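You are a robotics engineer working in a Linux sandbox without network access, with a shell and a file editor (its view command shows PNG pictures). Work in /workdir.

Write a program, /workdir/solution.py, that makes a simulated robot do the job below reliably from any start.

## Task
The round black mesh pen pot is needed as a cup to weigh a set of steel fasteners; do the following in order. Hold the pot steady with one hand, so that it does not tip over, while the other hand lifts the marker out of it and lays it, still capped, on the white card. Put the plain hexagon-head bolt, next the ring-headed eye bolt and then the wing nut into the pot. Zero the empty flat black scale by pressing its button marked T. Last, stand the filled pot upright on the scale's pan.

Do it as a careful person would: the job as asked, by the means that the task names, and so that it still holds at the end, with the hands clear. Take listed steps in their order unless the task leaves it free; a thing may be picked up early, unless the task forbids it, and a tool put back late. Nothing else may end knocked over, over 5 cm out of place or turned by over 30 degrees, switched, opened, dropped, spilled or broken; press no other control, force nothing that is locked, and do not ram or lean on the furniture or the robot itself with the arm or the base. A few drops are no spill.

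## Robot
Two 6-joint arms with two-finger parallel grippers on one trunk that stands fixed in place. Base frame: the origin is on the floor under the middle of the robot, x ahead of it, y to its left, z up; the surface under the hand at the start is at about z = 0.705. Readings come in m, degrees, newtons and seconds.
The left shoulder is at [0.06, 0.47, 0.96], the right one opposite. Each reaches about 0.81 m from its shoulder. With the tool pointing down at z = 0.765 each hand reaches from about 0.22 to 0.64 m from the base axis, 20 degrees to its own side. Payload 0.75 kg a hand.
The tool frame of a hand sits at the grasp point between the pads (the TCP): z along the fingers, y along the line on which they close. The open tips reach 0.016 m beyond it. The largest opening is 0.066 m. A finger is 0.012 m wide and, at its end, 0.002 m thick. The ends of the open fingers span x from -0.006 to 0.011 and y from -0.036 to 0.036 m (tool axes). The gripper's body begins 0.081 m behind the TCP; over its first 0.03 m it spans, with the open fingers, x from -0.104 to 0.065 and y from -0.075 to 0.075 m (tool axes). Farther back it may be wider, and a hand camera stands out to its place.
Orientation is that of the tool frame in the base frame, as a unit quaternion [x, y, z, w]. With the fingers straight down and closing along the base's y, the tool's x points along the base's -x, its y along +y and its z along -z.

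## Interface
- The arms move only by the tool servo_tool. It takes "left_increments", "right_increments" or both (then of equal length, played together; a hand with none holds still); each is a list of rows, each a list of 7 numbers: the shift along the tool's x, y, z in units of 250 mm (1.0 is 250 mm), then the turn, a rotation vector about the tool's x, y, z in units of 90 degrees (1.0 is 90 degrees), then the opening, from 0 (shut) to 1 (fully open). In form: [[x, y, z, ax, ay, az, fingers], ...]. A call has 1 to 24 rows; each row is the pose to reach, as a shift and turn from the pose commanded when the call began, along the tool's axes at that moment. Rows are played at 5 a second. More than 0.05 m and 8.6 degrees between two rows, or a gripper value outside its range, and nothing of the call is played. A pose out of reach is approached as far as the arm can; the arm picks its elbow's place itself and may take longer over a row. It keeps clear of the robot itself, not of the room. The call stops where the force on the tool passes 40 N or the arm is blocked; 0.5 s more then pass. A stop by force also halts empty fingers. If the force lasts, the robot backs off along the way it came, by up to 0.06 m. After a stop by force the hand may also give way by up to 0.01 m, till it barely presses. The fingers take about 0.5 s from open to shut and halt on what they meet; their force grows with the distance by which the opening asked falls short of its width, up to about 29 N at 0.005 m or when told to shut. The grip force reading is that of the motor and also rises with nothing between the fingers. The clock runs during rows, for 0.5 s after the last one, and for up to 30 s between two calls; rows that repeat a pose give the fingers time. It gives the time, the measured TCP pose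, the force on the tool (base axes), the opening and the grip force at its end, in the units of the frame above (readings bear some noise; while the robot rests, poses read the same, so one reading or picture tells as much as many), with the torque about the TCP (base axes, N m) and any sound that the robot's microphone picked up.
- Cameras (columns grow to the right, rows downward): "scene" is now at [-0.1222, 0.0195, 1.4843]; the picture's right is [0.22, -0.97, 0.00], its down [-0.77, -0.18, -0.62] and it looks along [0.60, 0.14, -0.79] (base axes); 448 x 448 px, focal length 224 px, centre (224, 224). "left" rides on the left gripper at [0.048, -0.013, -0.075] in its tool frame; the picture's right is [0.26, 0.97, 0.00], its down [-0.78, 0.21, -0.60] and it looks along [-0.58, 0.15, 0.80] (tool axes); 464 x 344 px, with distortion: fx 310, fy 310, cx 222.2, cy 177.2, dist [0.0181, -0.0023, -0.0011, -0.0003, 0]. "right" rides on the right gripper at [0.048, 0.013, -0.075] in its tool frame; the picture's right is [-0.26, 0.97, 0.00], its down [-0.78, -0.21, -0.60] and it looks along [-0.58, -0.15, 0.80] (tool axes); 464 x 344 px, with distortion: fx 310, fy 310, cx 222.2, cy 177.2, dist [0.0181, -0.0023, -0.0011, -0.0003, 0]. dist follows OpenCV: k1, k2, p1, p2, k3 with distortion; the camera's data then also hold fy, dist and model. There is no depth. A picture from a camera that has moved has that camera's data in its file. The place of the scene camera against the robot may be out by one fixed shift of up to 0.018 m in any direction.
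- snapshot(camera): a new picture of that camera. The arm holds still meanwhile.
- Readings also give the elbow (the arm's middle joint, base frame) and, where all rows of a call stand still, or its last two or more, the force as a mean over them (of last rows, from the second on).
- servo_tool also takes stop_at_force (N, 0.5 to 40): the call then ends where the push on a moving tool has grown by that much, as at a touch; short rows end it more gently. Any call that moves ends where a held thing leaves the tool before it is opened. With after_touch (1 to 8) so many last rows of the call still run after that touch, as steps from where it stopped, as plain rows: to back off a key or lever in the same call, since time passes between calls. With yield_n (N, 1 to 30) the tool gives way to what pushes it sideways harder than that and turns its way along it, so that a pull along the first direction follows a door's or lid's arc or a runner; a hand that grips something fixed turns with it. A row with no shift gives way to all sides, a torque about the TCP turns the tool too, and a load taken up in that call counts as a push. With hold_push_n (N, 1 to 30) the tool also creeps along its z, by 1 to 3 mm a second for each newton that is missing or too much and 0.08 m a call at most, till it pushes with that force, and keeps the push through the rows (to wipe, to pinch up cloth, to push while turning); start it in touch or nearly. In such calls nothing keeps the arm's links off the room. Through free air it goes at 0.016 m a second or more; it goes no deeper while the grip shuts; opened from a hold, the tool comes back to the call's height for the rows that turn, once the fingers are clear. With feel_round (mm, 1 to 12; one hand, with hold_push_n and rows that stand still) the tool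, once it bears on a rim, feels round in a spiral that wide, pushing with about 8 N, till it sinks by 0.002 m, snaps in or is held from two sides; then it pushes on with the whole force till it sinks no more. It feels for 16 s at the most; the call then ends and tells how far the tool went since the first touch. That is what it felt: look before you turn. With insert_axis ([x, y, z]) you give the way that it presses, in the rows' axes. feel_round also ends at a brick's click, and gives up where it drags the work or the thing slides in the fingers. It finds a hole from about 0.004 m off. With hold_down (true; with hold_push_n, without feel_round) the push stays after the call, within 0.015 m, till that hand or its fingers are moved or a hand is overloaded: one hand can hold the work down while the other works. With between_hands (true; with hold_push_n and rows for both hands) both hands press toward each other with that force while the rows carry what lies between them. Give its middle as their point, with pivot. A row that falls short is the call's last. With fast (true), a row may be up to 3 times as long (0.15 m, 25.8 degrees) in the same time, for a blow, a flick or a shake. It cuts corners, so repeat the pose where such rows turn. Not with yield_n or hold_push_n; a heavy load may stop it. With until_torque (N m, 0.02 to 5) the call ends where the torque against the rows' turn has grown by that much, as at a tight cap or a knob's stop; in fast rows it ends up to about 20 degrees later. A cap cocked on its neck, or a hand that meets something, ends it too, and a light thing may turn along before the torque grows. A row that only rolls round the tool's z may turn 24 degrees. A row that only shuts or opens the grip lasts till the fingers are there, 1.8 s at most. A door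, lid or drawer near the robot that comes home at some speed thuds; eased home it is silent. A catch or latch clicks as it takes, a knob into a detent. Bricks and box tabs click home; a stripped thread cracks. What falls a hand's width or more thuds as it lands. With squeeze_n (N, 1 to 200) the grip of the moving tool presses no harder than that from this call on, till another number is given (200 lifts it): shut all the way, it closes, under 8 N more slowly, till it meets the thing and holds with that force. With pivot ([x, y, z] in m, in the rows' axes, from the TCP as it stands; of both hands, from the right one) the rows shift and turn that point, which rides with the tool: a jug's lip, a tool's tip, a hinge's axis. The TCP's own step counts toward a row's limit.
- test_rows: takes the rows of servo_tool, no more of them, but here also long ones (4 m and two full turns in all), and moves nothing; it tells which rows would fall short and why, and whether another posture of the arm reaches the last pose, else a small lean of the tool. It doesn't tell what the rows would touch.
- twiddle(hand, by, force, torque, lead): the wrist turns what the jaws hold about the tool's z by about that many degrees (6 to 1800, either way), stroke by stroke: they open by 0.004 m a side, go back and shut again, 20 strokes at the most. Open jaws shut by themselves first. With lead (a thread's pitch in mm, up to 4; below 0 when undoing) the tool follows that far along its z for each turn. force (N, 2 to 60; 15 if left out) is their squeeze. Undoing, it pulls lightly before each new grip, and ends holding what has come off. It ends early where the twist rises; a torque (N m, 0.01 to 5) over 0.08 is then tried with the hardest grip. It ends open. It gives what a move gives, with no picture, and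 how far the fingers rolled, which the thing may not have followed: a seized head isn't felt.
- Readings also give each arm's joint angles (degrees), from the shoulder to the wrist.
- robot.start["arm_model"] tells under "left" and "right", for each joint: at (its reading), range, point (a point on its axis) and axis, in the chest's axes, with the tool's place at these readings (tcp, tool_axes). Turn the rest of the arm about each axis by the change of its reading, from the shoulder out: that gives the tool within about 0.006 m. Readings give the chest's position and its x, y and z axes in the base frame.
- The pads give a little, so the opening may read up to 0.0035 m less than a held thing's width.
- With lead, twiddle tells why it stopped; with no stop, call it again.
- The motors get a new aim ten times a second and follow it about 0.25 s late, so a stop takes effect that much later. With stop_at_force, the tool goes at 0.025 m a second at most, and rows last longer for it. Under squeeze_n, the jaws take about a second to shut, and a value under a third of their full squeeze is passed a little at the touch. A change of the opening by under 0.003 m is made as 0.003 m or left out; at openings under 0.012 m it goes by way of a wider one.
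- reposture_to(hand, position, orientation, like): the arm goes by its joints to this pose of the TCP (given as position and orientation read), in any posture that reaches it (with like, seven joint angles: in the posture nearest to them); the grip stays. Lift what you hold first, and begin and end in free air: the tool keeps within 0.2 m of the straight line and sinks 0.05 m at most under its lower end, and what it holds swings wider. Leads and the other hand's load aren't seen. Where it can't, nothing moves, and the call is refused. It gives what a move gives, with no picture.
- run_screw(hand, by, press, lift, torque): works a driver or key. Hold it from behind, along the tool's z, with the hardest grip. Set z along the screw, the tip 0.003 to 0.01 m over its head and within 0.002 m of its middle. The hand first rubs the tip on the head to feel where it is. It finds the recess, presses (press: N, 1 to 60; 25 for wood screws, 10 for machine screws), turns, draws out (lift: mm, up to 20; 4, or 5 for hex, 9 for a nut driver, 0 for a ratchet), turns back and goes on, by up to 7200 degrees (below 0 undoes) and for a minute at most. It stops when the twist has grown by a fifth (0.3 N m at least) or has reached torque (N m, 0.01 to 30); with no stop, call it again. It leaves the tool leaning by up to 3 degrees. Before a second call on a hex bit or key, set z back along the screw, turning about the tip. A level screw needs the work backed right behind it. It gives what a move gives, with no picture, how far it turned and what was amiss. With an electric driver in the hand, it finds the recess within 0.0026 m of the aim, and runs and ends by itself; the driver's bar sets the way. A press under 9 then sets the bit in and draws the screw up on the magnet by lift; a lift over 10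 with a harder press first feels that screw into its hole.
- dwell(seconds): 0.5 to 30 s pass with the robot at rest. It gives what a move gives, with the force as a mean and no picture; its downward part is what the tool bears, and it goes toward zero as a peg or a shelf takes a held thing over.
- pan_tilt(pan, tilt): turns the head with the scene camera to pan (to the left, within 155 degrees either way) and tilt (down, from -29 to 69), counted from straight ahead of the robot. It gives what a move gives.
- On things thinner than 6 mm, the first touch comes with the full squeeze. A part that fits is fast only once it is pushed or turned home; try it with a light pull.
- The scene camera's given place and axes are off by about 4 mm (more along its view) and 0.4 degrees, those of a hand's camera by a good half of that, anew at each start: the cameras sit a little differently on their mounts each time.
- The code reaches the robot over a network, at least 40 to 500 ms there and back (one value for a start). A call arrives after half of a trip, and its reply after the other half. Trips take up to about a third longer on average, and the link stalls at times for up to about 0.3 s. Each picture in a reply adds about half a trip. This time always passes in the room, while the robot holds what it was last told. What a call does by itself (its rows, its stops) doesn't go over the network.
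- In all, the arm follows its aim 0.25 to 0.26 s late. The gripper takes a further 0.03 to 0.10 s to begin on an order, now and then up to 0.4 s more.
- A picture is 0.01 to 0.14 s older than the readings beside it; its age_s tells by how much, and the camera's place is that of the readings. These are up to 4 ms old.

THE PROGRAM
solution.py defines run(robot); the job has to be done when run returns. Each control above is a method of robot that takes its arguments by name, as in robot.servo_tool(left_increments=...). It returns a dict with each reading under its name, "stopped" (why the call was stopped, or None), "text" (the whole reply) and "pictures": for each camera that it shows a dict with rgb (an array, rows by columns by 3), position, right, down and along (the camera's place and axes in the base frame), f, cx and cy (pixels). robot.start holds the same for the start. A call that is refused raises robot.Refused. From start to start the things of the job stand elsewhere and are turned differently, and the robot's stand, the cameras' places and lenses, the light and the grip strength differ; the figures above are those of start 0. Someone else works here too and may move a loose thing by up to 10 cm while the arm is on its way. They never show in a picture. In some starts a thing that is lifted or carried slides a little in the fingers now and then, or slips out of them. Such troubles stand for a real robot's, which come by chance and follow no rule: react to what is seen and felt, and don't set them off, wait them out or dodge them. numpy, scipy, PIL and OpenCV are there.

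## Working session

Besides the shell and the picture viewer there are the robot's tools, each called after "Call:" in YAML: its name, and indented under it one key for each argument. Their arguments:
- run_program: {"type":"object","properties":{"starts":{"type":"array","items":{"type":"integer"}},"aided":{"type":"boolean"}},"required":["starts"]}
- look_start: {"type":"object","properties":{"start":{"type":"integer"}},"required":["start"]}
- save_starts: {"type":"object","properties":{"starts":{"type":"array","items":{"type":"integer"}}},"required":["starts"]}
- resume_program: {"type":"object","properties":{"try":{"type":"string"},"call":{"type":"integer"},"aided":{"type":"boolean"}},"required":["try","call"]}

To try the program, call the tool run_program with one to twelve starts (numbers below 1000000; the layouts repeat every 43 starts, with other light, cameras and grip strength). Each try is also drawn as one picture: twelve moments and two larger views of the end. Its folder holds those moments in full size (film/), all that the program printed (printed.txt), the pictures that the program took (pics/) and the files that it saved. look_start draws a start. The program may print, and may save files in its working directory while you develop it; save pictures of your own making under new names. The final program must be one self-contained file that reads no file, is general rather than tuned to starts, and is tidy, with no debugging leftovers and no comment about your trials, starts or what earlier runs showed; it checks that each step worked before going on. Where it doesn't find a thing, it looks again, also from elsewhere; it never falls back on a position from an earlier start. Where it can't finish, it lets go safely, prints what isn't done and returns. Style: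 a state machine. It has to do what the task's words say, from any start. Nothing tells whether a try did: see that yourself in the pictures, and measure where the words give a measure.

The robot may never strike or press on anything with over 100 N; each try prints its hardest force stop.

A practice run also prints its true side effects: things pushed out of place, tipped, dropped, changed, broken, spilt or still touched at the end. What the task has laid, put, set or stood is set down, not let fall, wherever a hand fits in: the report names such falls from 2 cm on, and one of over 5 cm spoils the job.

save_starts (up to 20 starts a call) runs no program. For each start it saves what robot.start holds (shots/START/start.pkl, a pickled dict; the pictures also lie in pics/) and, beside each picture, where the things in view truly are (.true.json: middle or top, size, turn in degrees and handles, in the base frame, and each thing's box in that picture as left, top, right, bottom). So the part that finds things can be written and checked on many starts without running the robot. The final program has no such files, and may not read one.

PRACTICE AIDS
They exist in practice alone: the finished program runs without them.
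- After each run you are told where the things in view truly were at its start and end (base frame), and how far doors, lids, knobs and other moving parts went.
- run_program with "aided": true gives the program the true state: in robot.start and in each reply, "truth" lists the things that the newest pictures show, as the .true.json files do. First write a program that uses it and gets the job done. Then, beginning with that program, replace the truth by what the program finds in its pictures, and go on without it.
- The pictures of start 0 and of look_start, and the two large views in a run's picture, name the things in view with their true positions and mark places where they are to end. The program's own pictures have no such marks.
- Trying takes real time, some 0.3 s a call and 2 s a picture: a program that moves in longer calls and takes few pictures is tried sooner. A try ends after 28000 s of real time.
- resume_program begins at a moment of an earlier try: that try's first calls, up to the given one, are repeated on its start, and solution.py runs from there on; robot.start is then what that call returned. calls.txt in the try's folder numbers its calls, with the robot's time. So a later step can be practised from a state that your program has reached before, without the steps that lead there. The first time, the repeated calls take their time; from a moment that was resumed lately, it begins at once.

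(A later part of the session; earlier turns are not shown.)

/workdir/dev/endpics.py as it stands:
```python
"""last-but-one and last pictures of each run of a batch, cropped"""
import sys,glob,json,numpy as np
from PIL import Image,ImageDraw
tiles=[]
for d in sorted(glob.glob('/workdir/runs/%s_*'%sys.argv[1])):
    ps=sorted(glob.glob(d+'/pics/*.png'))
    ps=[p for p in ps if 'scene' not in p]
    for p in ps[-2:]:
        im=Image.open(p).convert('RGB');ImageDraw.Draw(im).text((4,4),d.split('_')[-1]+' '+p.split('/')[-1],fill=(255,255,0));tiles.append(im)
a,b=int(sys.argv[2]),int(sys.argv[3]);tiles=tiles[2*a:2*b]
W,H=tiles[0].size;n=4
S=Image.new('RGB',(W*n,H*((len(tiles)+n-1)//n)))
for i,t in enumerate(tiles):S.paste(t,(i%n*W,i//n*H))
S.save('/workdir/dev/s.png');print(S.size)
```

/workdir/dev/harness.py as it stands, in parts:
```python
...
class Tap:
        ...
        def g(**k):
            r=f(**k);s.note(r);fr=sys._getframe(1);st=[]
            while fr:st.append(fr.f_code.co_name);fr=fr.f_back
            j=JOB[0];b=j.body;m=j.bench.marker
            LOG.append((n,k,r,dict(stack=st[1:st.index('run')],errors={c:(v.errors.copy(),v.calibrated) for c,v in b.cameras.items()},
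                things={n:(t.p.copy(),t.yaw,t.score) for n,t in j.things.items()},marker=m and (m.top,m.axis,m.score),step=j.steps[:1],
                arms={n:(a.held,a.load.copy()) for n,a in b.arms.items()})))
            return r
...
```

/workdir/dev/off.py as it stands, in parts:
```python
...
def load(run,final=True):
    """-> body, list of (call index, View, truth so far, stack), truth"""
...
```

```bash
cd /workdir; cat parts/p7_worker.py; cat dev/t58.py; cat dev/ed.py
```

```text
# ---------------------------------------------------------------------------------------------
# The robot at the table: moves that keep clear of what is known, and looks that add to it
# ---------------------------------------------------------------------------------------------

# How each thing is looked at: the height aimed at, the radius to be seen and the camera's distances.
LOOKS = {"scale": (0.018, 0.11, (0.32, 0.38)),
         "card": (0.0, 0.07, (0.24, 0.29)),
         "pot": (0.09, 0.05, (0.19, 0.24, 0.29)),
         "close": (0.005, 0.035, (0.19, 0.23)),
         "wide": (0.005, 0.08, (0.30, 0.36))}
STANDING_SCORE, LYING_SCORE = 0.15, 0.3   # from which the marker counts as found in the pot and on the table
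RIM_SCORE = 0.55                          # and the pot on the scale
MOST_MISFIT = 0.007                       # a hand that stays so much too high stands on something


class Worker:
    """The skills that the job's states are made of."""

    def __init__(self, robot):
        self.body, self.bench = Body(robot), Bench()
        self.arms = self.body.arms
        self.things = self.bench.things
        self.doubted = set()      # things that have to be looked for before they are used
        self.misses = Counter()   # of grips, by thing and hand
        self.alarms = {}          # where things were expected and not seen, in the present step

    def holding(self, name):
        return next((arm for arm in self.arms.values() if arm.held == name), None)

    def free_arms(self, target):
        """The arms that hold nothing, the nearest first."""
        nearest = [self.arms[SIDES[i]] for i in np.argsort(shoulder_distances(target))]
        return [arm for arm in nearest if not arm.held]

    def space(self, arm, *touching):
        """What an arm has to keep clear of in a job for which the other one is parked, unless that is in use."""
        other = self.body.other(arm)
        obstacles = [DECK, *arm_obstacles(other.side, other.q if other.held else parking(other.side), other.width),
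                     *self.bench.obstacles(touching)]
        touched = [self.bench.obstacle("pot")] if "pot" in touching else []
        (touched if "table" in touching else obstacles).append(table_top)
        return Space(arm, obstacles, self.bench.clutter, touched)

    def route(self, arm, goal):
        arm.rise()
        obstacles = [DECK, table_top, *self.body.other(arm).obstacles(), *self.bench.obstacles()]
        arm.swing(plan_route(arm, goal, Space(arm, obstacles, self.bench.clutter)))

    def park(self, arm, loaded=False):
        if (not arm.held or loaded and arm.held != "pot") and travel(arm.q, parking(arm.side)) > 0.4:
            self.route(arm, parking(arm.side))

    def go(self, arm, p, R):
        self.park(self.body.other(arm))
        self.route(arm, inverse(arm.side, p, R))

    def approach(self, plan, hover, opening=None, above=ABOVE):
        """Bring a hand straight down to that height over its planned pose. Gives the arm."""
        arm = self.arms[plan.side]
        arm.rise()
        arm.order = arm.order if opening is None else opening
        self.go(arm, plan.p + above, plan.R)
        arm.way_out = plan.p + above, plan.R
        arm.slide(plan.p + hover * UP, plan.R)
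        return arm

    # Looking

    def look_at(self, target, kind, arms=None, shunned=()):
        """Take a picture of a place with the first of the arms that can get there."""
        height, radius, distances = LOOKS[kind]
        target = np.r_[target[:2], min(target[2], TABLE + SCALE_HEIGHT) + height]
        for arm in arms or self.free_arms(target):
            arm.rise()
            arm.order = arm.order if arm.held else FULL_OPENING
            screens = self.space(arm, *[kind, "marker"] * (kind == "pot"), "scale", *FASTENERS, "table").obstacles
            barred = list(shunned)
            for _ in range(3):
                with suppress(NoWay):
                    plan = plan_look(arm, self.space(arm), target, radius, distances, screens, barred)
                    barred.append(unit(plan.p + plan.R @ CAMERA_AT[arm.side] - target))
                    self.go(arm, plan.p, plan.R)
                    return self.body.look(arm.side)
        raise NoWay("no hand can get near enough to look")

    def update(self, view, name, reach=0.16):
        """Take a thing's place from a picture. Gives the sighting, if there is one."""
        known = self.things.get(name)
        if name == "card" and "marker" in self.things:
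            view.blind |= view.cover([corners_of(self.things["marker"])], 4)
        sighting = sight(view, name, known, reach)
        if sighting:
            self.things[name] = sighting.thing
            if name == "scale" and known and not sighting.shows_display:
                sighting.thing.yaw += np.pi * round((known.yaw - sighting.thing.yaw) / np.pi)
            if name == "pot" and known and self.bench.marker:
                self.bench.marker = self.bench.marker.moved(sighting.thing.p - known.p)
        return sighting

    def locate(self, name, arms=None, shunned=()):
        """Look for the scale, the card or the pot from one side after the other. Gives its sighting.

        After two looks in vain the arms clear the scene camera's view, and what that shows will do.
        """
        shunned = list(shunned)
        for attempt in range(5):
            for arm in self.arms.values() if attempt == 2 else ():
                self.park(arm, loaded=True)
            afar = None
            if attempt or name not in self.things:
                afar = self.update(self.body.look("scene"), name, 1.0 if attempt > 1 else 0.16)
            known, sighting = self.things.get(name), None
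            target = known.p if known else self.bench.next_to_search(self.things["pot"].p, 0.25)
            with suppress(NoWay):
                view = self.look_at(target, name if known and attempt != 3 else "wide", arms, shunned)
                sighting = self.update(view, name)
                self.bench.take_in(view)
                if not sighting or sighting.thing.shift_from(known or sighting.thing) < 0.02:
                    shunned.append(unit(view.pose()[0] - target))
            sighting = sighting or (afar if attempt > 1 else None)
            if sighting and (name != "scale" or sighting.shows_display or attempt > 2):
                self.doubted.discard(name)
                return sighting
        raise Setback(f"the {name} cannot be found")

    def known(self, name, arms=None):
        """The scale, the card or the pot; it is looked for first if its place is in doubt."""
        if name in self.doubted or name not in self.things:
            self.locate(name, arms)
        return self.things[name]

    def confirm(self, arm, name, spot=(0, 0)):
        """Check from where the hand is that a thing has stayed in place.

        Gives how far from its expected place the hand sees that spot of it.
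        """
        expected = self.things[name]
        own = Sighting(self.body.look(arm.side), expected)
        if own.agrees(expected) and own.firmness > 2:
            return own.thing.point(*spot) - expected.point(*spot)
        if not own.agrees(expected) and not Sighting(self.body.look("scene"), expected).agrees(expected):
            self.raise_alarm(name)
        return np.zeros(3)

    def raise_alarm(self, name):
        """Have a thing looked for anew, unless that has been done and it was found in this very place."""
        if name not in self.alarms or self.alarms[name].shift_from(self.things[name]) > 0.008:
            self.alarms[name] = self.things[name]
            self.doubted.add(name)
            raise Setback(f"the {name} is not seen in its place")

    def study_marker(self, arms):
        """Look at the pot from two sides for the marker in it. Gives the pictures."""
        views, shunned = [], [self.bench.marker.axis] if self.bench.marker else []
        while len(views) < 2:
            pot = self.things["pot"]
            if self.holding("pot"):
                sighting = Sighting(self.look_at(pot.p, "pot", arms, shunned), pot)
                self.things["pot"] = sighting.thing if sighting.agrees(pot) else pot
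            else:
                sighting = self.locate("pot", arms, shunned)
                views = views if sighting.thing.shift_from(pot) < 0.01 or len(shunned) > 3 else []
            views.append(sighting.view)
            shunned.append(unit(sighting.view.pose()[0] - pot.point(0, 0, POT_HEIGHT)))
        return views

    def search_marker(self, centre, looks):
        """Look for the marker on the table, ever farther from a place. Tells whether two looks in a row agreed."""
        self.things.pop("marker", None)
        self.bench.doubt(centre, 0.45)
        last = None
        while last or looks > 0:
            looks -= 1
            target, kind = (last.p, "card") if last else (self.bench.next_to_search(centre, 0.12), "wide")
            try:
                view = self.look_at(target, kind)
            except NoWay:
                last = None
                continue
            marker = marker_lying(view, last and last.p)
            if last and marker.score >= LYING_SCORE and marker.shift_from(last) < 0.015:
                self.things["marker"], self.bench.marker = marker, None
                return True
            self.bench.take_in(view)
            last = marker if marker.score >= LYING_SCORE and looks > -2 else None
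        return False

    def search(self, name, centre, radius, looks=18):
        """Look for a fastener, first where there are clues to it, till a close look bears out a clue.

        Gives that sighting or None, and the poorer glimpses of it on the way.
        """
        visited, sides, glimpses = [], [], []
        for attempt in range(looks):
            clue = self.bench.clue(name, visited, 0.5 if attempt % 3 == 2 else 0.8, centre, radius)
            target = clue.p if clue else self.bench.next_to_search(centre, radius)
            shunned = [side for place, side in zip(visited, sides) if np.linalg.norm(place - target) < 0.04]
            visited.append(target)
            try:
                view = self.look_at(target, "close" if clue else "wide", shunned=shunned)
            except NoWay:
                sides.append(UP)
                continue
            sides.append(unit(view.pose()[0] - target))
            shown = [thing for thing in self.bench.take_in(view) if thing.name == name]
            found = self.things.get(name)
            if clue and found in shown and found.shift_from(clue) < 0.03 and view.pixel_size(found.p) < 0.0009:
                return found, glimpses
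            glimpses += shown
            if clue and clue.name == name and clue.score >= SURE and not attempt:
                centre, radius = clue.p, 0.12
                self.bench.doubt(centre, 0.13)
        return None, glimpses

    # Handling

    def pinch(self, plan, squeezes):
        """Take the pot by its wall. Gives the arm."""
        arm = self.approach(plan, 0.05, PINCH_OPENING)
        shift = self.confirm(arm, "pot")
        arm.slide(plan.p + shift + 0.03 * UP, plan.R, within=0.002)
        arm.slide(plan.p + shift, plan.R, speed=0.008, within=0.006, tries=1)
        arm.settle()
        arm.grip("pot", squeezes)
        return arm

    def see_again(self, arm, thing):
        """Check from just above a thing that it still lies there. Gives its place as seen from there."""
        if thing.name == "marker":
            self.confirm(arm, "marker")
            return thing.p
        view = self.body.look(arm.side)
        seen = Oddness(view, Grid.around(thing.p, 0.1, 0.001), self.bench.hidden(view)).follow(thing) or thing
        if seen.score < 0.5 or seen.shift_from(thing) > 0.012:
            self.raise_alarm(thing.name)
            return thing.p
        # Seen aslant, the tall wing nut merges with its shadow, so the earlier sighting counts as much.
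        return (seen.p + thing.p) / 2 if thing.form == "wing nut" else seen.p

    def reach_down(self, arm, p, grasp):
        """Bring the open fingers down round a thing. Gives how far above the planned place they stay."""
        if grasp.grip.clearance:
            arm.slide(p, grasp.R, speed=0.008, within=0.002)
            return arm.pose[0][2] - p[2]
        # A hand that leans sideways meets the table early with its lower finger, so it shuts in two stages
        # and follows that finger down.
        roll, thickness = abs(grasp.R[2, 1]), grasp.grip.thickness
        for opening, above in ((arm.order, 0.008), (thickness + 0.007, 0.0))[:1 + (roll > 0.15)]:
            if opening != arm.order:
                arm.set_fingers(opening)
            early = (opening - thickness) / 2 * roll
            height = arm.lower(p + early * UP, grasp.R, above, ease=-min(early, 0.002))
            if height > MOST_MISFIT:
                break
        return height

    def pick(self, grasp, thing):
        """Take a thing that lies on the table with the fingertips, and lift it."""
        arm = self.approach(grasp, HOVER, grasp.opening)
        p = grasp.p + self.see_again(arm, thing) - thing.p
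        self.misses[thing.name, arm.side] += 1
        if self.reach_down(arm, p, grasp) > MOST_MISFIT:
            raise Setback(f"the {arm.side} hand met something over the {thing.name}")
        arm.grip(thing.name, (GENTLE_SQUEEZE, FULL_SQUEEZE) if grasp.grip.clearance else (FULL_SQUEEZE,))
        arm.load = held_points(thing, grasp)
        self.bench.forget(thing, thing.name)
        arm.rise()
        arm.check_hold()
        self.misses[thing.name, arm.side] -= 1

    def set_down(self, arm, p, R):
        """Lower what the hand holds till it bears in this pose, let go of it and rise.

        What can roll is let go with the fingertips clear of the table, and comes to rest between the
        fingers before they open wide and leave it slowly.
        """
        arm.lower(p, R, above=0.014, below=0.022, ease=0.004)
        rolls, wide = arm.held != "pot", arm.width + 0.016
        if rolls:
            arm.slide(arm.pose[0] + 0.002 * UP, R, speed=0.003, tries=0)
        arm.check_hold()
        arm.release(0.005 if rolls else 0.016)
        if rolls:
            arm.set_fingers(wide)
        arm.slide(arm.pose[0] + 0.016 * UP, R, speed=0.003, tries=0)
        arm.rise()

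    def put_back(self, arm):
        """Free a hand safely: what it holds is set down where it was taken or was meant to lie."""
        p, R = arm.rest
        if arm.held == "pot" and not len(arm.load):
            arm.release(0.016)
            arm.rise()
            self.doubted.add("pot")
            return
        if arm.held == "pot":
            arm.slide(p + (POT_TRAVEL - self.things["pot"].p[2]) * UP, R, speed=0.012)
            arm.way_out = p + ABOVE, R
        else:
            self.approach(Plan(0, arm.side, p, R), HOVER)
        self.set_down(arm, p, R)

    def carry_pot(self, carry, onto=None):
        """Stand the pot in another place: on the table, or on the thing that is named."""
        arm = self.pinch(carry.pinch, (GENTLE_SQUEEZE, FULL_SQUEEZE))
        p, R = arm.rest
        pot = self.things["pot"]
        arm.load, arm.way_out = (rod(pot.p, pot.p + POT_HEIGHT * UP, POT_RADIUS, 16) - p) @ R, None
        self.doubted.add("pot")
        arm.slide(p + (POT_TRAVEL - pot.p[2]) * UP, R, speed=0.008, within=0.005)
        arm.check_hold()
        p, R = carry.setting.p + (p - carry.pinch.p)[2] * UP, carry.setting.R
        arm.slide(p + (POT_TRAVEL - carry.foot[2]) * UP, R, speed=0.012)
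        arm.check_hold()
        if onto:
            self.confirm(arm, onto)
        arm.way_out = p + ABOVE, R
        self.set_down(arm, p, R)
        self.things["pot"] = Thing("pot", carry.foot, 0.0, level=carry.foot[2])
"""survey of an unlogged run, rebuilt from its pictures; mounts and scene arm poses come from a logged run of the same start"""
from off import *
import pics
run,logged=sys.argv[1:3]
L=pickle.load(open(f'/workdir/runs/{logged}/log.pkl','rb'));r=FakeRobot(L[0][2]);r.Refused=KeyError;j=S.Job(r);b=j.body
start=dict(b.readings);mount={s:S.View(b.cameras[s],L[0][2]['pictures'][s],b.arms).mount for s in S.SIDES}
for n,k,rr,x in L[1:]:
    b.readings.update(rr)
    if n=='snapshot':break
parked=dict(b.readings)
def view(f):
    c=f.split('_')[-1][:-4];pic=json.load(open(f[:-4]+'.json'));pic['rgb']=cv2.imread(f)[...,::-1].copy();b.readings=dict(parked)
    if c!='scene':
        R=np.array([pic['right'],pic['down'],pic['along']]).T@mount[c][1].T;R=S.Rotation.from_matrix(R)
        b.readings[c+'_orientation']=R.as_quat();b.readings[c+'_position']=pic['position']-R.as_matrix()@mount[c][0]
    return S.View(b.cameras[c],pic,b.arms)
F=sorted(glob.glob(f'/workdir/runs/{run}/pics/*.png'))[3:];V=[view(f) for f in F[:15]];b.readings=dict(parked)
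scene=V[0];sg=[s for name in S.CONVINCING if (s:=S.sight(scene,name))]
rough={name:S.outline_guesses(scene,name)[0] for name in('scale','pot')};rough.update({s.thing.name:s.thing for s in sg})
for v in V[1:]:
    for name in S.CONVINCING:
        if s:=S.sight(v,name,rough.get(name),.12):sg.append(s);rough.setdefault(name,s.thing)
things,kept=S.calibrate(b.cameras,sg,{s:S.FingerMarks([v for v in V if v.camera.name==s]) for s in S.SIDES})
for s in sg:
    if s.thing.name=='card':print(V.index(s.view),s.thing.p,round(np.degrees(s.thing.yaw)),s in kept)
print({n:(t.p,round(np.degrees(t.yaw))) for n,t in things.items()})
for c in b.cameras.values():c.calibrated=True
j.things.update(things);j.bench.marker=S.marker_in_pot([s.view for s in kept if s.thing.name=='pot'],things['pot'])
for v in V:j.bench.take_in(v)
print({n:(t.p,round(np.degrees(t.yaw))) for n,t in j.things.items()},j.bench.marker.top)
for arm in j.arms.values():
    try:t=j.takings(b.other(arm));print(arm.side,len(t.cost),t.cost.min());print(S.plan_hold(j.space(arm,'pot'),things['pot'],j.bench.marker,t).cost)
    except Exception as e:print(arm.side,repr(e))
def sub(f,*pairs):
    f='/workdir/parts/'+[x for x in __import__('os').listdir('/workdir/parts') if x.startswith(f)][0]
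    s=open(f).read()
    for a,b in pairs:
        assert s.count(a)==1,(f,s.count(a),a)
        s=s.replace(a,b)
    open(f,'w').write(s)
def cut(f,start,end,new):
    """replace from start up to (not including) end"""
    f='/workdir/parts/'+[x for x in __import__('os').listdir('/workdir/parts') if x.startswith(f)][0]
    s=open(f).read();assert s.count(start)==1,(start,s.count(start));a=s.index(start);b=s.index(end,a+1) if end else len(s)
    open(f,'w').write(s[:a]+new+s[b:])
```

```bash
cd /workdir; cat parts/p5a_bench.py; cd dev; python3 endpics.py 035 392 403
```

```text
# ---------------------------------------------------------------------------------------------
# What is known of the table
# ---------------------------------------------------------------------------------------------

class Clutter:
    """Other things on the table: all space that stands on it and was never seen against bare table."""

    def __init__(self):
        self.grid = Grid(np.subtract(WORK_AREA[0], 0.05), np.add(WORK_AREA[1], 0.05), 0.01)
        self.cells = np.stack([self.grid.points(TABLE + 0.005 + 0.01 * k) for k in range(12)], 2)
        self.seen, self.bare = np.zeros((2, *self.cells.shape[:3]), int)
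        self.field = np.ones(self.seen.shape)

    def carve(self, view):
        smooth = cv2.medianBlur(view.rgb, 5)
        tint = smooth / np.percentile(smooth[~view.blind], 75, axis=0)
        bare = tint.min(2) > np.maximum(0.5, 0.78 * tint.max(2))
        pixels = view.project(self.cells)
        seen = view.clear(pixels)
        self.seen += seen
        self.bare += seen & (sample(bare.astype(np.float32), pixels) > 0.5)

    def settle(self, known):
        """Work out the distances, leaving out the space in and near the known obstacles."""
        unclear = self.bare < np.where(self.seen > 4, 2, 1)
        unclear[gap(self.cells[:, :, :1, None], known)[..., 0] < 0.02] = False
        unclear[..., 0] = cv2.morphologyEx(unclear[..., 0].astype(np.uint8), cv2.MORPH_OPEN, np.ones((3, 3)))
        solid = cv2.morphologyEx(np.cumprod(unclear, axis=2, dtype=np.uint8), cv2.MORPH_CLOSE, disc(2))
        solid = np.pad(solid, ((1, 1), (1, 1), (0, 6)))
        field = np.where(solid, 0.5 - distance_transform_edt(solid), distance_transform_edt(solid == 0) - 0.5)
        self.field = 0.01 * field[1:-1, 1:-1]

    def __call__(self, points):
        index = np.moveaxis((points - self.cells[0, 0, 0]) / 0.01, -1, 0)
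        return map_coordinates(self.field, index, order=1, mode="nearest")


TALLEST = 0.14   # how high the table counts as taken before it has been surveyed
SURE = 0.7       # the score from which a fastener that is all in sight is taken for what it looks like


class Bench:
    """The latest places of the things, the clues to the fasteners, and what has not been seen yet."""

    def __init__(self):
        self.things = {}       # what stands or lies on the table, by name
        self.marker = None     # the marker while it stands in the pot
        self.clues = []
        self.potted = []
        self.clutter = Clutter()
        self.grid = Grid(*WORK_AREA, 0.02)
        self.unseen = np.ones(self.grid.shape)

    def obstacle(self, name):
        thing = self.things[name]
        if name == "pot":
            return tube(thing.p, -1.0, POT_RADIUS, POT_HEIGHT)
        half = {"scale": (*SCALE_HALF, SCALE_HEIGHT), "card": (*CARD_HALF, CARD_HEIGHT)}.get(name)
        half = half or np.abs(np.vstack(SHAPES[thing.form])).max(0)
        return box(thing.p, thing.axes, np.negative(half), half)

    def obstacles(self, without=()):
        if not self.things:
            return [lambda points: points[..., 2] - TABLE - TALLEST]
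        found = [self.obstacle(name) for name in self.things if name not in ("card", *without)]
        return found + ([self.marker.obstacle()] if self.marker and "marker" not in without else [])

    def hidden(self, view):
        """The pixels in which known things could be taken for a fastener."""
        solids = [self.marker.corners()] if self.marker else []
        if marker := self.things.get("marker"):
            solids.append(corners_of(marker))
        if pot := self.things.get("pot"):
            solids.append(rod(pot.p, pot.p + POT_HEIGHT * UP, POT_RADIUS + 0.002, 16))
        if scale := self.things.get("scale"):
            corners = np.stack(choices((-1, 1), (-1, 1), (0, 1)), -1) * (*SCALE_HALF, BUTTON_HEIGHT)
            solids.append(place(scale.p, scale.axes, corners))
        if card := self.things.get("card"):
            corners = place(card.p, card.axes, np.stack(choices((-1, 1), (-1, 1), 0), -1) * (*CARD_HALF, 0) * 0.93)
            solids += [rod(corner, corner + CARD_HEIGHT * UP, 0.014) for corner in corners]
        return view.cover(solids, 3)

    def take_in(self, view):
        """Learn what a picture tells of clutter and fasteners. Gives the fasteners that it seems to show."""
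        self.clutter.carve(view)
        self.clutter.settle([DECK] + [self.obstacle(name) for name in ("pot", "scale") if name in self.things])
        if view.camera.name not in SIDES:
            return []
        hidden, eye = self.hidden(view), view.pose()[0]
        cells = self.grid.points(TABLE)
        pixels = view.project(cells[..., None, :] + ring(0.03, 0.0, 6)[0])
        shown = (view.clear(pixels) & (sample(hidden.astype(np.float32), pixels) == 0)).all(-1)
        self.unseen[shown & (unit(eye - cells)[..., 2] > 0.68)] *= 0.1
        found = sorted(Oddness(view, Grid(*WORK_AREA, 0.001), hidden).fasteners(), key=lambda thing: thing.score)
        self.clues += found
        found = [thing for thing in found if thing.score >= SURE and thing.name not in self.potted]
        self.things.update({thing.name: thing for thing in found if thing.whole})
        return found

    def taken(self, clue, name):
        """Whether something other than the named fastener is known to lie in the place of a clue."""
        others = [self.obstacle(other) for other in (*FASTENERS, "marker") if other != name and other in self.things]
        return gap(clue.point(0, 0, 0.005)[None], others + [self.clutter]) < 0.004

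    def on_card(self, clue):
        return "card" in self.things and self.obstacle("card")(clue.p) < 0.005

    def clue(self, name, visited, least, centre, radius):
        """The likeliest place of a fastener by what has been seen, if it ranks high enough; it is given once."""
        def rank(clue):
            looks = sum(level_distance(clue.p, place) < 0.03 for place in visited)
            if looks > 2 * (clue.name == name) or self.taken(clue, name):
                return 0.0
            return (clue.score + 0.2 * (clue.name == name) - 0.3 * self.on_card(clue)
                    - 0.05 * level_distance(clue.p, centre) / radius)

        ranking = [clue for clue in self.clues if rank(clue) >= least]
        clue = self.things.get(name) or max(ranking, key=rank, default=None)
        if clue:
            self.forget(clue, name)
        return clue

    def agreed_place(self, glimpses):
        """Where a fastener that is never all in sight lies, if three or more glimpses of it agree."""
        glimpses = [clue for clue in glimpses if not self.taken(clue, clue.name) and not self.on_card(clue)]
        groups = [[other for other in glimpses if other.shift_from(glimpse) < 0.01] for glimpse in glimpses]
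        group = max(groups, key=len, default=[])
        return max(group, key=lambda glimpse: glimpse.score) if len(group) >= 3 else None

    def forget(self, thing, name):
        self.things.pop(name, None)
        self.clues = [clue for clue in self.clues if clue.shift_from(thing) > 0.03]

    def doubt(self, centre, radius):
        """The table round this place has to be seen anew."""
        self.unseen[level_distance(self.grid.points(TABLE), centre) < radius] = 1.0

    def next_to_search(self, centre, radius):
        """The middle of the part of the table that is likeliest to show something new."""
        cells = self.grid.points(TABLE)
        near = np.exp(-(level_distance(cells, centre) / radius) ** 2 / 2)
        free = np.where(self.clutter(cells + 0.005 * UP) > 0, 1.0, 0.2)
        usable = (shoulder_distances(cells).min(0) < 0.76) & (cells[..., 0] > DECK_FRONT + 0.02)
        weights = gaussian_filter(self.unseen * near * free * usable, 2.0)
        best = np.unravel_index(weights.argmax(), weights.shape)
        self.unseen[np.linalg.norm(cells - cells[best], axis=-1) < 0.07] *= 0.4
        return cells[best]

    def places_for_pot(self, count=4):
        """Free places on the table, well apart from each other, that both hands reach best."""
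        cells = self.grid.points(TABLE).reshape(-1, 3)
        small = [self.obstacle(name) for name in self.things if name in FASTENERS]
        large = [self.obstacle(name) for name in self.things if name not in ("pot", *FASTENERS)] + [self.clutter]
        room = gap(cells[:, None] + 0.005 * UP, large) - POT_RADIUS
        cost = np.where((room > 0.02) & (cells[:, 0] > DECK_FRONT + 0.11), shortfall(room, 0.06), np.inf)
        cost += 12 * shoulder_distances(cells).max(0) + 3 * np.linalg.norm(cells - self.things["pot"].p, axis=-1)
        if small:
            room = gap(cells[:, None], small) - POT_RADIUS
            cost += np.where(room > 0.03, 6 * shortfall(room, 0.12), np.inf)
        places = []
        while len(places) < count and np.isfinite(cost).any():
            places.append(cells[cost.argmin()])
            cost[np.linalg.norm(cells - places[-1], axis=-1) < 0.05] = np.inf
        return placesTraceback (most recent call last):
  File "/workdir/dev/endpics.py", line 11, in <module>
    W,H=tiles[0].size;n=4
        ~~~~~^^^
IndexError: list index out of range
```

```bash
cd /workdir/dev; cat endpics.py; ls ../runs | tail -30; cat off.py; cat harness.py
```

```text
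"""last-but-one and last pictures of each run of a batch, cropped"""
import sys,glob,json,numpy as np
from PIL import Image,ImageDraw
tiles=[]
for d in sorted(glob.glob('/workdir/runs/%s_*'%sys.argv[1])):
    ps=sorted(glob.glob(d+'/pics/*.png'))
    ps=[p for p in ps if 'scene' not in p]
    for p in ps[-2:]:
        im=Image.open(p).convert('RGB');ImageDraw.Draw(im).text((4,4),d.split('_')[-1]+' '+p.split('/')[-1],fill=(255,255,0));tiles.append(im)
a,b=int(sys.argv[2]),int(sys.argv[3]);tiles=tiles[2*a:2*b]
W,H=tiles[0].size;n=4
S=Image.new('RGB',(W*n,H*((len(tiles)+n-1)//n)))
for i,t in enumerate(tiles):S.paste(t,(i%n*W,i//n*H))
S.save('/workdir/dev/s.png');print(S.size)
033_start381
033_start382
033_start383
033_start384
033_start385
033_start386
033_start387
033_start388
033_start389
033_start390
033_start391
034_start312
034_start323
034_start332
034_start336
034_start354
034_start385
035_start392
035_start393
035_start394
035_start395
035_start396
035_start397
035_start398
035_start399
035_start400
035_start401
035_start402
035_start403
036_start399
"""offline helpers: load the parts as a module, rebuild Views from logs"""
import glob,pickle,types,sys,numpy as np,cv2,json
np.set_printoptions(precision=3,suppress=True,linewidth=200)
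S=types.ModuleType('S')
import linecache
for f in sorted(glob.glob('/workdir/parts/p*.py')):exec(compile(open(f).read(),f,'exec'),S.__dict__)
class FakeRobot:
    def __init__(s,start):s.start=start
def start_views(n):
    d=pickle.load(open(f'/workdir/shots/{n}/start.pkl','rb'));b=S.Body(FakeRobot(d));T={}
    for c in['scene','left','right']:
        for t in json.load(open(f'/workdir/shots/{n}/pics/000_{c}.true.json'))['things']:T.setdefault(t['name'],t)
    return b,{c:S.View(b.cameras[c],d['pictures'][c],b.arms) for c in b.cameras},T
NAMES={'scale':'parts scale','card':'test card','pot':'pen pot','bolt':'bolt','eye bolt':'eye bolt','wing nut':'wing nut'}
def tyaw(name,t):return np.radians(t['yaw']+(90 if name=='scale' else 0))
def load(run,final=True):
    """-> body, list of (call index, View, truth so far, stack), truth"""
    L=pickle.load(open(f'/workdir/runs/{run}/log.pkl','rb'));b=S.Body(FakeRobot(L[0][2]));T={};out=[]
    E=[l[3]['errors'] for l in L if l[3] and l[3]['errors']]
    for i,(n,k,r,x) in enumerate(L):
        for t in r.get('truth',[]):T[t['name']]=t
        b.readings.update(r)
        if n=='snapshot':
            e=E[-1] if final else x['errors']
            for c,v in b.cameras.items():v.errors,v.calibrated=e[c]
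            v=S.View(b.cameras[k['camera']],r['pictures'][k['camera']],b.arms);v.i=i;v.T=dict(T);v.stack=x['stack'];v.armq={s:(a.q,a.width) for s,a in b.arms.items()};out.append(v)
    return b,out,T
def true_thing(name,T):t=T[NAMES[name]];return S.Thing(name,t['centre'],tyaw(name,t))
DATA=['008_start12']+['009_start%d'%n for n in(1,2,17,24,27,28,37,42)]
def job_at(run,at):
    """a Job rebuilt as it was just before call `at`+1 (clutter from the pictures so far)"""
    L=pickle.load(open(f'/workdir/runs/{run}/log.pkl','rb'));r=FakeRobot(L[0][2]);r.Refused=KeyError;j=S.Job(r);b=j.body;V=[]
    for c,v in b.cameras.items():v.errors,v.calibrated=L[-1][3]['errors'][c]
    for i,(n,k,r,x) in enumerate(L[:at+1]):
        b.readings.update(r)
        if x:
            for s,a in b.arms.items():a.held,a.load=x['arms'][s]
        if n=='snapshot':V.append(S.View(b.cameras[k['camera']],r['pictures'][k['camera']],b.arms))
    x=L[min(at+1,len(L)-1)][3]
    j.things.update({n:S.Thing(n,t[0],t[1],t[2],t[0][2]) for n,t in x['things'].items()});j.bench.marker=x['marker'] and S.Marker(*x['marker'])
    for s,a in b.arms.items():a.held,a.load=x['arms'][s];a.command=a.read_pose();a.order=0 if a.held else a.width
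    for v in V:j.bench.clutter.carve(v)
    j.bench.clutter.settle([S.DECK]+[j.bench.obstacle(n) for n in('pot','scale') if n in j.things]);j.views=V
    return j
import pickle, sys, traceback, time
np.set_printoptions(precision=3,suppress=True,linewidth=200)
LOG=[];JOB=[]
class Tap:
    def __init__(s,r):s.r=r;s.start=r.start;s.Refused=r.Refused;s.truth={};LOG.append(('start',{},r.start,None));s.note(r.start)
    def note(s,r):
        for t in r.get('truth',[]):s.truth[t['name']]=t
    def __getattr__(s,n):
        f=getattr(s.r,n)
        def g(**k):
            r=f(**k);s.note(r);fr=sys._getframe(1);st=[]
            while fr:st.append(fr.f_code.co_name);fr=fr.f_back
            j=JOB[0];b=j.body;m=j.bench.marker
            LOG.append((n,k,r,dict(stack=st[1:st.index('run')],errors={c:(v.errors.copy(),v.calibrated) for c,v in b.cameras.items()},
                things={n:(t.p.copy(),t.yaw,t.score) for n,t in j.things.items()},marker=m and (m.top,m.axis,m.score),step=j.steps[:1],
                arms={n:(a.held,a.load.copy()) for n,a in b.arms.items()})))
            return r
        return g
def run(robot):
    t0=time.process_time();tap=Tap(robot);j=Job(tap);JOB.append(j)
    try:j.run()
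    except Exception:print(traceback.format_exc()[-1200:])
    pickle.dump(LOG,open('log.pkl','wb'))
    print('calls',len(LOG),'pics',sum(l[0]=='snapshot' for l in LOG),'cpu',round(time.process_time()-t0),'moves',sum(j.pot_moves.values()))
```

```bash
cd /workdir/dev; python3 endpics.py 035 0 6; cp s.png s1.png; python3 endpics.py 035 6 12; cp s.png s2.png
```

```text
(1856, 1032)
(1856, 1032)
```

View /workdir/dev/s1.png

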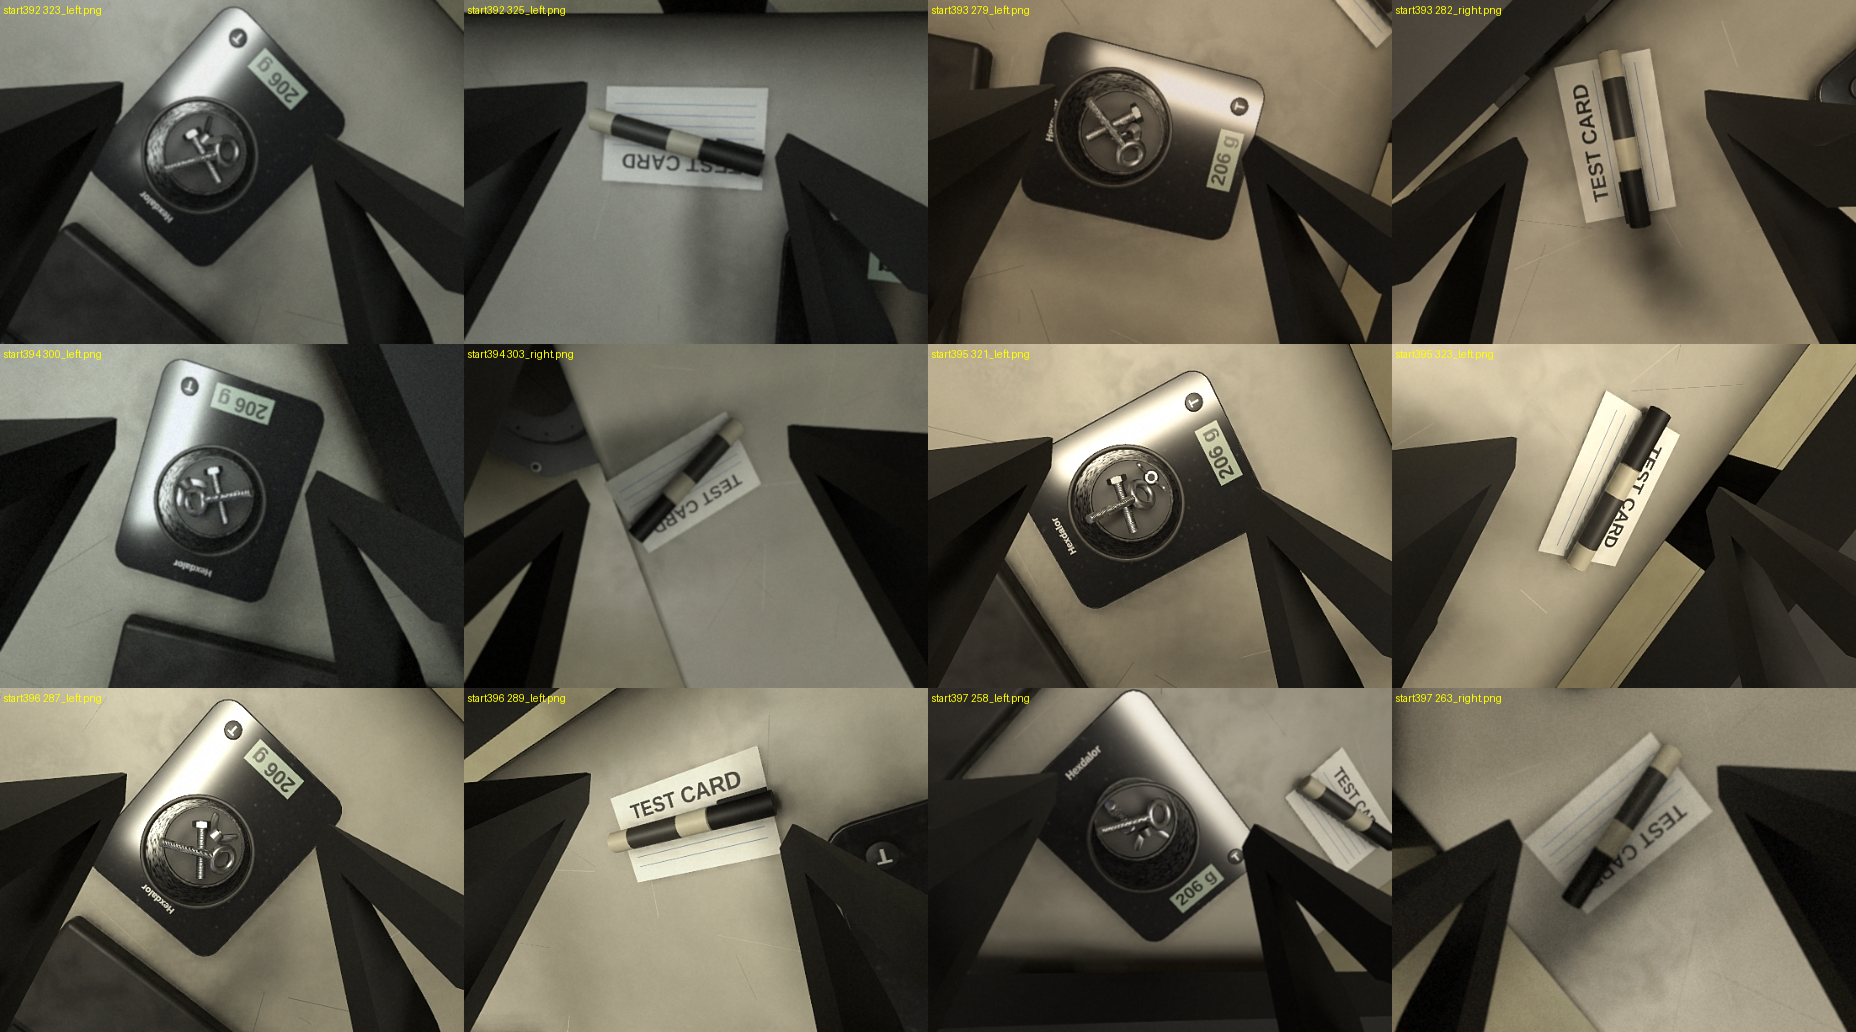

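View /workdir/dev/s2.png

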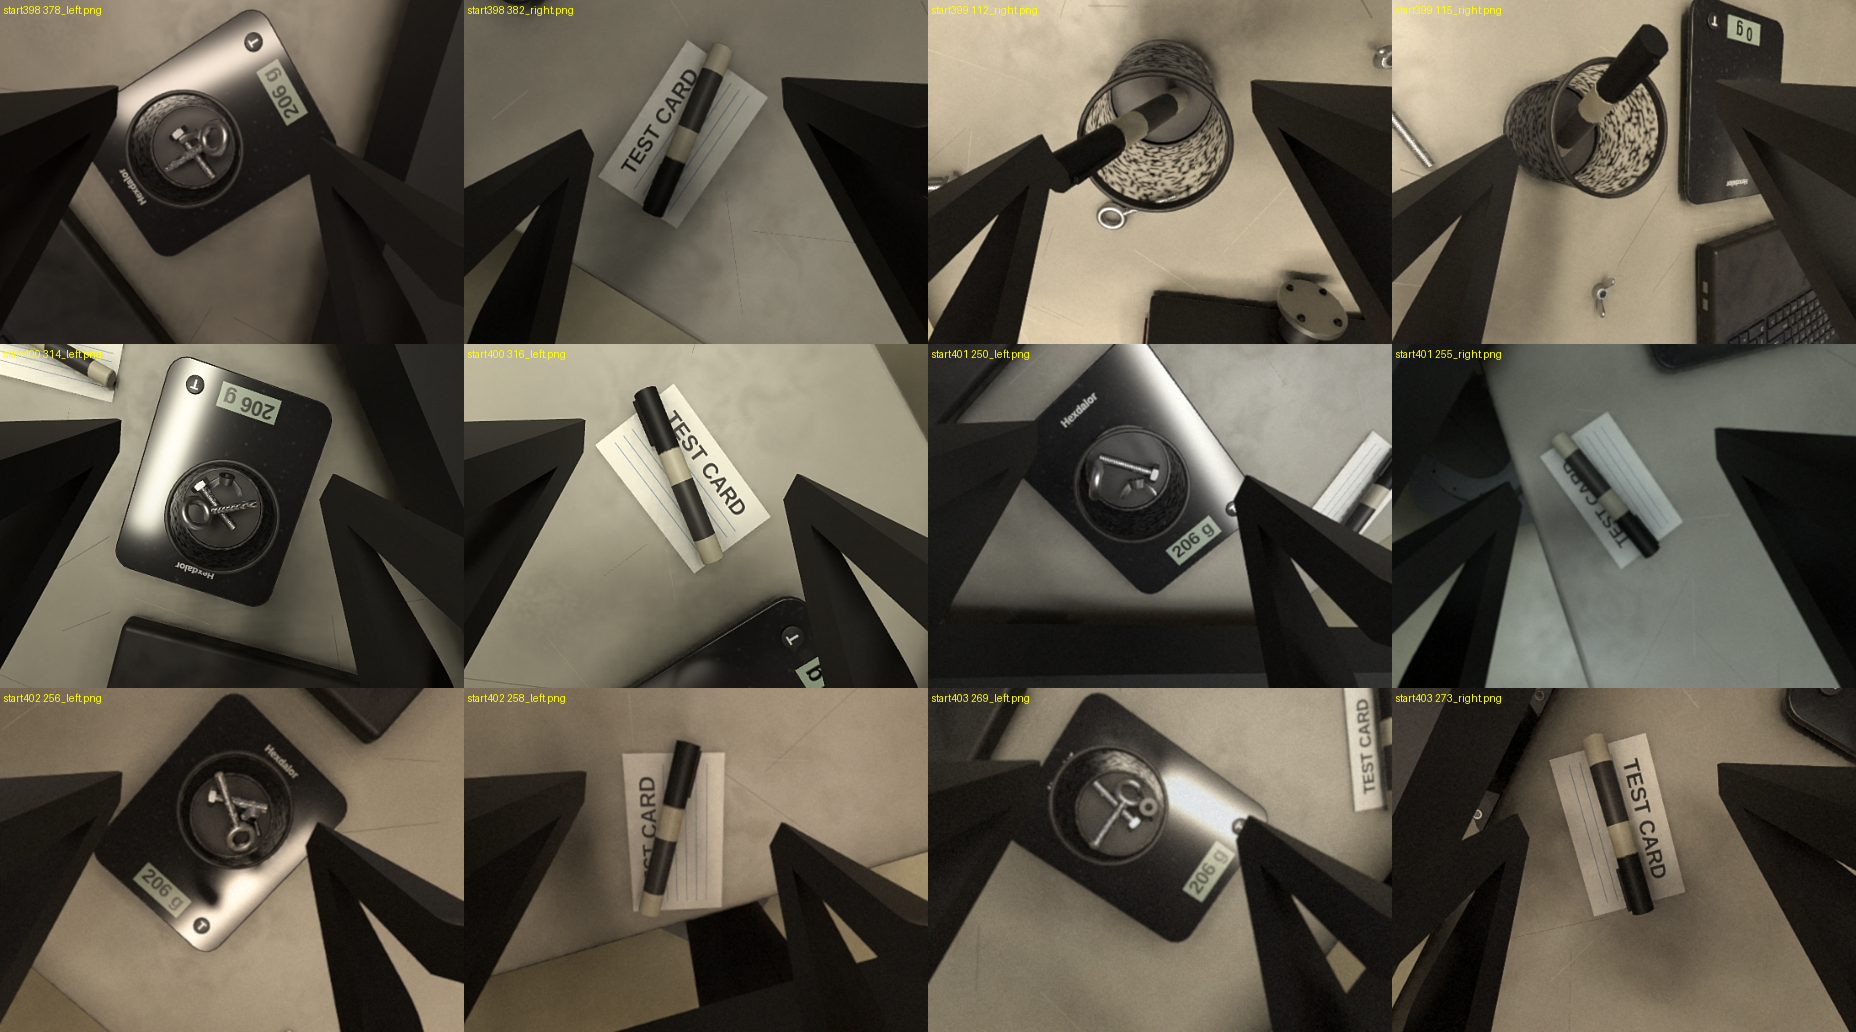

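```bash
cd /workdir/dev; python3 - <<'E'
import pickle,glob
T=pickle.load(open('truths.pkl','rb'));print(type(T),len(T));k=list(T)[0];print(k,T[k] if not isinstance(T[k],dict) else {a:b for a,b in list(T[k].items())[:3]})
print(len(glob.glob('/workdir/runs/*/log.pkl')),sorted({g.split('/')[3][:3] for g in glob.glob('/workdir/runs/*/log.pkl')}))
E
ls /workdir/runs/035_start399 /workdir/runs/035_start399/pics | head -40; python3 t58.py 035_start399 036_start399; grep -n "def plan_survey_look" -A32 ../parts/p5b_plans.py
```

```text
<class 'dict'> 9
008_start12 {'pen pot': {'name': 'pen pot', 'centre': [0.45, -0.15, 0.754], 'size': [0.08, 0.08, 0.098], 'yaw': -90.0, 'tilt': 0, 'foot_top_z': [0.705, 0.803]}, 'marker': {'name': 'marker', 'centre': [0.439, -0.15, 0.768], 'size': [0.018, 0.018, 0.122], 'yaw': -180.0, 'tilt': 24, 'foot_top_z': [0.709, 0.828]}, 'test card': {'name': 'test card', 'centre': [0.245, 0.005, 0.706], 'size': [0.127, 0.076, 0.002], 'yaw': 76.0, 'tilt': 0, 'foot_top_z': [0.705, 0.707]}}
184 ['005', '006', '007', '008', '009', '010', '011', '012', '013', '014', '015', '016', '017', '019', '020', '022', '023', '024', '025', '026', '027', '028', '029', '030', '031', '032', '033', '034', '036']
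/workdir/runs/035_start399:
calls.txt
film
film.png
pics
printed.txt
solution.py

/workdir/runs/035_start399/pics:
000_left.json
000_left.png
000_right.json
000_right.png
000_scene.json
000_scene.png
005_scene.json
005_scene.png
008_left.json
008_left.png
012_left.json
012_left.png
016_left.json
016_left.png
022_left.json
022_left.png
027_left.json
027_left.png
029_left.json
029_left.png
033_left.json
033_left.png
037_right.json
037_right.png
041_right.json
041_right.png
044_right.json
044_right.png
050_right.json
050_right.png
054_right.json
3 [ 0.206 -0.146  0.705] 90 True
{'scale': (array([0.423, 0.08 , 0.705]), 0), 'pot': (array([ 0.454, -0.15 ,  0.705]), 0), 'card': (array([ 0.127, -0.272,  0.705]), 89)}
{'scale': (array([0.423, 0.08 , 0.705]), 0), 'pot': (array([ 0.454, -0.15 ,  0.705]), 0), 'card': (array([ 0.127, -0.272,  0.705]), 89), 'wing nut': (array([ 0.606, -0.107,  0.705]), 166), 'bolt': (array([ 0.24 , -0.262,  0.705]), 194), 'eye bolt': (array([ 0.441, -0.262,  0.705]), 30)} [ 0.413 -0.151  0.836]
left NoWay('the right hand has no way to take the marker to the card')
right NoWay('the left hand has no way to take the marker to the card')
81:def plan_survey_look(arm, space, target, used):
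82-    """A safe posture for looking at the target that differs most from those already used."""
83-    p, R, _ = look_poses(arm.side, target, (0.3, 0.38), (0, 20, 35, 45), OPEN_SIGHT)
84-    q = inverse(arm.side, p, R)
85-    safe = (arm_gap(arm.side, q, arm.points(), space.obstacles) > 0.04) & (np.abs(q[:, 3]) < 80 * DEG) & (p[:, 0] < 0.6)
86-    safe &= q[:, 2] > STRETCHED
87-    novelty = np.min([travel(q, other) for other in used], 0) if used else 0
88-    return space.best(p, R, np.where(safe, 0.2 * travel(q, arm.q) - novelty, np.inf), "look")
89-
90-
91-def plan_look(arm, space, target, radius, distances, screens, shunned=()):
92-    """A pose from which the camera sees all within radius of the target, past the screening obstacles,
93-    as steeply as may be and not from the shunned directions."""
94-    p, R, back = look_poses(arm.side, target, distances, (0, 12, 24, 34, 44), FULL_SIGHT if arm.held else OPEN_SIGHT)
95-    if not len(p):
96-        raise NoWay(f"the {arm.side} hand cannot get near enough to look")
97-    eye, aims = p + R @ CAMERA_AT[arm.side], np.vstack([target, target + ring(radius, 0.0, 4)[0]])
98-    rays = aims[:, None] + np.linspace(0.04, 1, 17)[:, None] * (eye[:, None] - aims)[:, :, None]
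99-    base = (0.25 * travel(inverse(arm.side, p, R), arm.q) + 6 * (1 - back[:, 2])
100-            + 4 * np.linalg.norm(eye - target, axis=-1) + 2 * (gap(rays, screens) < 0.008).sum(-1)
101-            + 0.4 * (space.clutter(rays).min(-1) < 0).sum(-1))
102-    for direction in shunned:
103-        base += 6 * shortfall(np.linalg.norm(back - direction, axis=-1), 40 * DEG)
104-    return space.best(p, R, space.cost(p, R, max(arm.order, arm.width), base, arm.load, room=0.06), "look")
105-
106-
107-RAISED = ((0, 0), (7, 0), (16, 0), (28, 0), (35, 25))   # degrees at the shoulder and at the elbow
108-
109-
110-def plan_route(arm, goal, space, wanted=0.035):
111-    """Postures through which the arm gets to the goal: straight, or raised or drawn in on the way."""
112-    start, points, obstacles = arm.q, arm.points(), space.obstacles + space.touched
113-    end_gaps = arm_gap(arm.side, np.array([start, goal]), points, obstacles)
```

```bash
cd /workdir/dev; python3 pics.py 035_start399 4 1 005 008 012 016 022 027 029 033 037 041 044 050 2>&1 | tail -3; cat pics.py
```

```text
    L=pickle.load(open(f'/workdir/runs/{run}/log.pkl','rb'));b=S.Body(FakeRobot(L[0][2]));T={};out={}
                  ~~~~^^^^^^^^^^^^^^^^^^^^^^^^^^^^^^^^^^^^^
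FileNotFoundError: [Errno 2] No such file or directory: '/workdir/runs/035_start399/log.pkl'
"""contact sheet of logged pictures with the program's belief drawn in: pics.py run ncols scale i i i ..."""
from off import *
def views(run):
    L=pickle.load(open(f'/workdir/runs/{run}/log.pkl','rb'));b=S.Body(FakeRobot(L[0][2]));T={};out={}
    for i,(n,k,r,x) in enumerate(L):
        for t in r.get('truth',[]):T[t['name']]=t
        b.readings.update(r)
        if n=='snapshot':
            for c,v in b.cameras.items():v.errors,v.calibrated=L[-1][3]['errors'][c]
            for s,a in b.arms.items():a.held,a.load=x['arms'][s]
            v=S.View(b.cameras[k['camera']],r['pictures'][k['camera']],b.arms);v.i=i;v.T=dict(T);v.x=x;v.stack=x['stack']
            v.things={n:S.Thing(n,t[0],t[1],t[2],t[0][2]) for n,t in x['things'].items()};v.marker=x['marker'] and S.Marker(*x['marker'])
            v.arms={s:(a.pose,a.width,a.held,a.load) for s,a in b.arms.items()};out[i]=v
    return out
def paint(v,gamma=.7,marks=True):
    im=((v.rgb/255.)**gamma*255).astype(np.uint8)[...,::-1].copy()
    def dots(P,col):
        p,R=v.pose()
        for u in v.project(P[(P-p)@R[:,2]>.01]):
            if np.abs(u).max()<999:cv2.circle(im,tuple(np.round(u*4).astype(int)),3,col,-1,cv2.LINE_AA,2)
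    if marks:
        for n,t in v.things.items():
            dots(S.place(t.p,t.axes,np.vstack(S.SHAPES[n] if n in S.SHAPES else [o['points'] for o in S.OUTLINES[n]])),(0,0,255))
        if v.marker:dots(v.marker.corners(),(0,255,0))
        for pose,w,h,load in v.arms.values():
            if len(load):dots(S.place(*pose,load),(255,128,0))
    if im.shape[0]!=344:im=im[50:394];im=np.pad(im,((0,0),(8,8),(0,0)))
    cv2.putText(im,'%d %s %s'%(v.i,v.camera.name[0],v.stack[-1]),(5,16),0,.55,(0,255,255),1,cv2.LINE_AA)
    return im
def sheet(ims,n,k,f='/workdir/dev/s.png'):
    ims=[cv2.resize(i,None,fx=k,fy=k,interpolation=cv2.INTER_AREA if k<1 else cv2.INTER_CUBIC) for i in ims]
    while len(ims)%n:ims.append(ims[0]*0)
    cv2.imwrite(f,np.vstack([np.hstack(ims[i:i+n]) for i in range(0,len(ims),n)]))
if __name__=='__main__':
    V=views(sys.argv[1]);sheet([paint(V[int(i)]) for i in sys.argv[4:]],int(sys.argv[2]),float(sys.argv[3]))
```

```bash
cd /workdir/dev; python3 - <<'E'
import glob,cv2,numpy as np
F=sorted(glob.glob('/workdir/runs/035_start399/pics/*.png'))[3:18]
ims=[]
for f in F:
    im=cv2.imread(f)
    if im.shape[0]!=344: im=np.pad(im[104:448],((0,0),(8,8),(0,0)))
    cv2.putText(im,f.split('/')[-1],(5,16),0,.55,(0,255,255),1,cv2.LINE_AA);ims.append(cv2.resize(im,None,fx=.75,fy=.75,interpolation=cv2.INTER_AREA))
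cv2.imwrite('s.png',np.vstack([np.hstack(ims[i:i+5]) for i in range(0,15,5)]))
E
```

```text
(no output)
```

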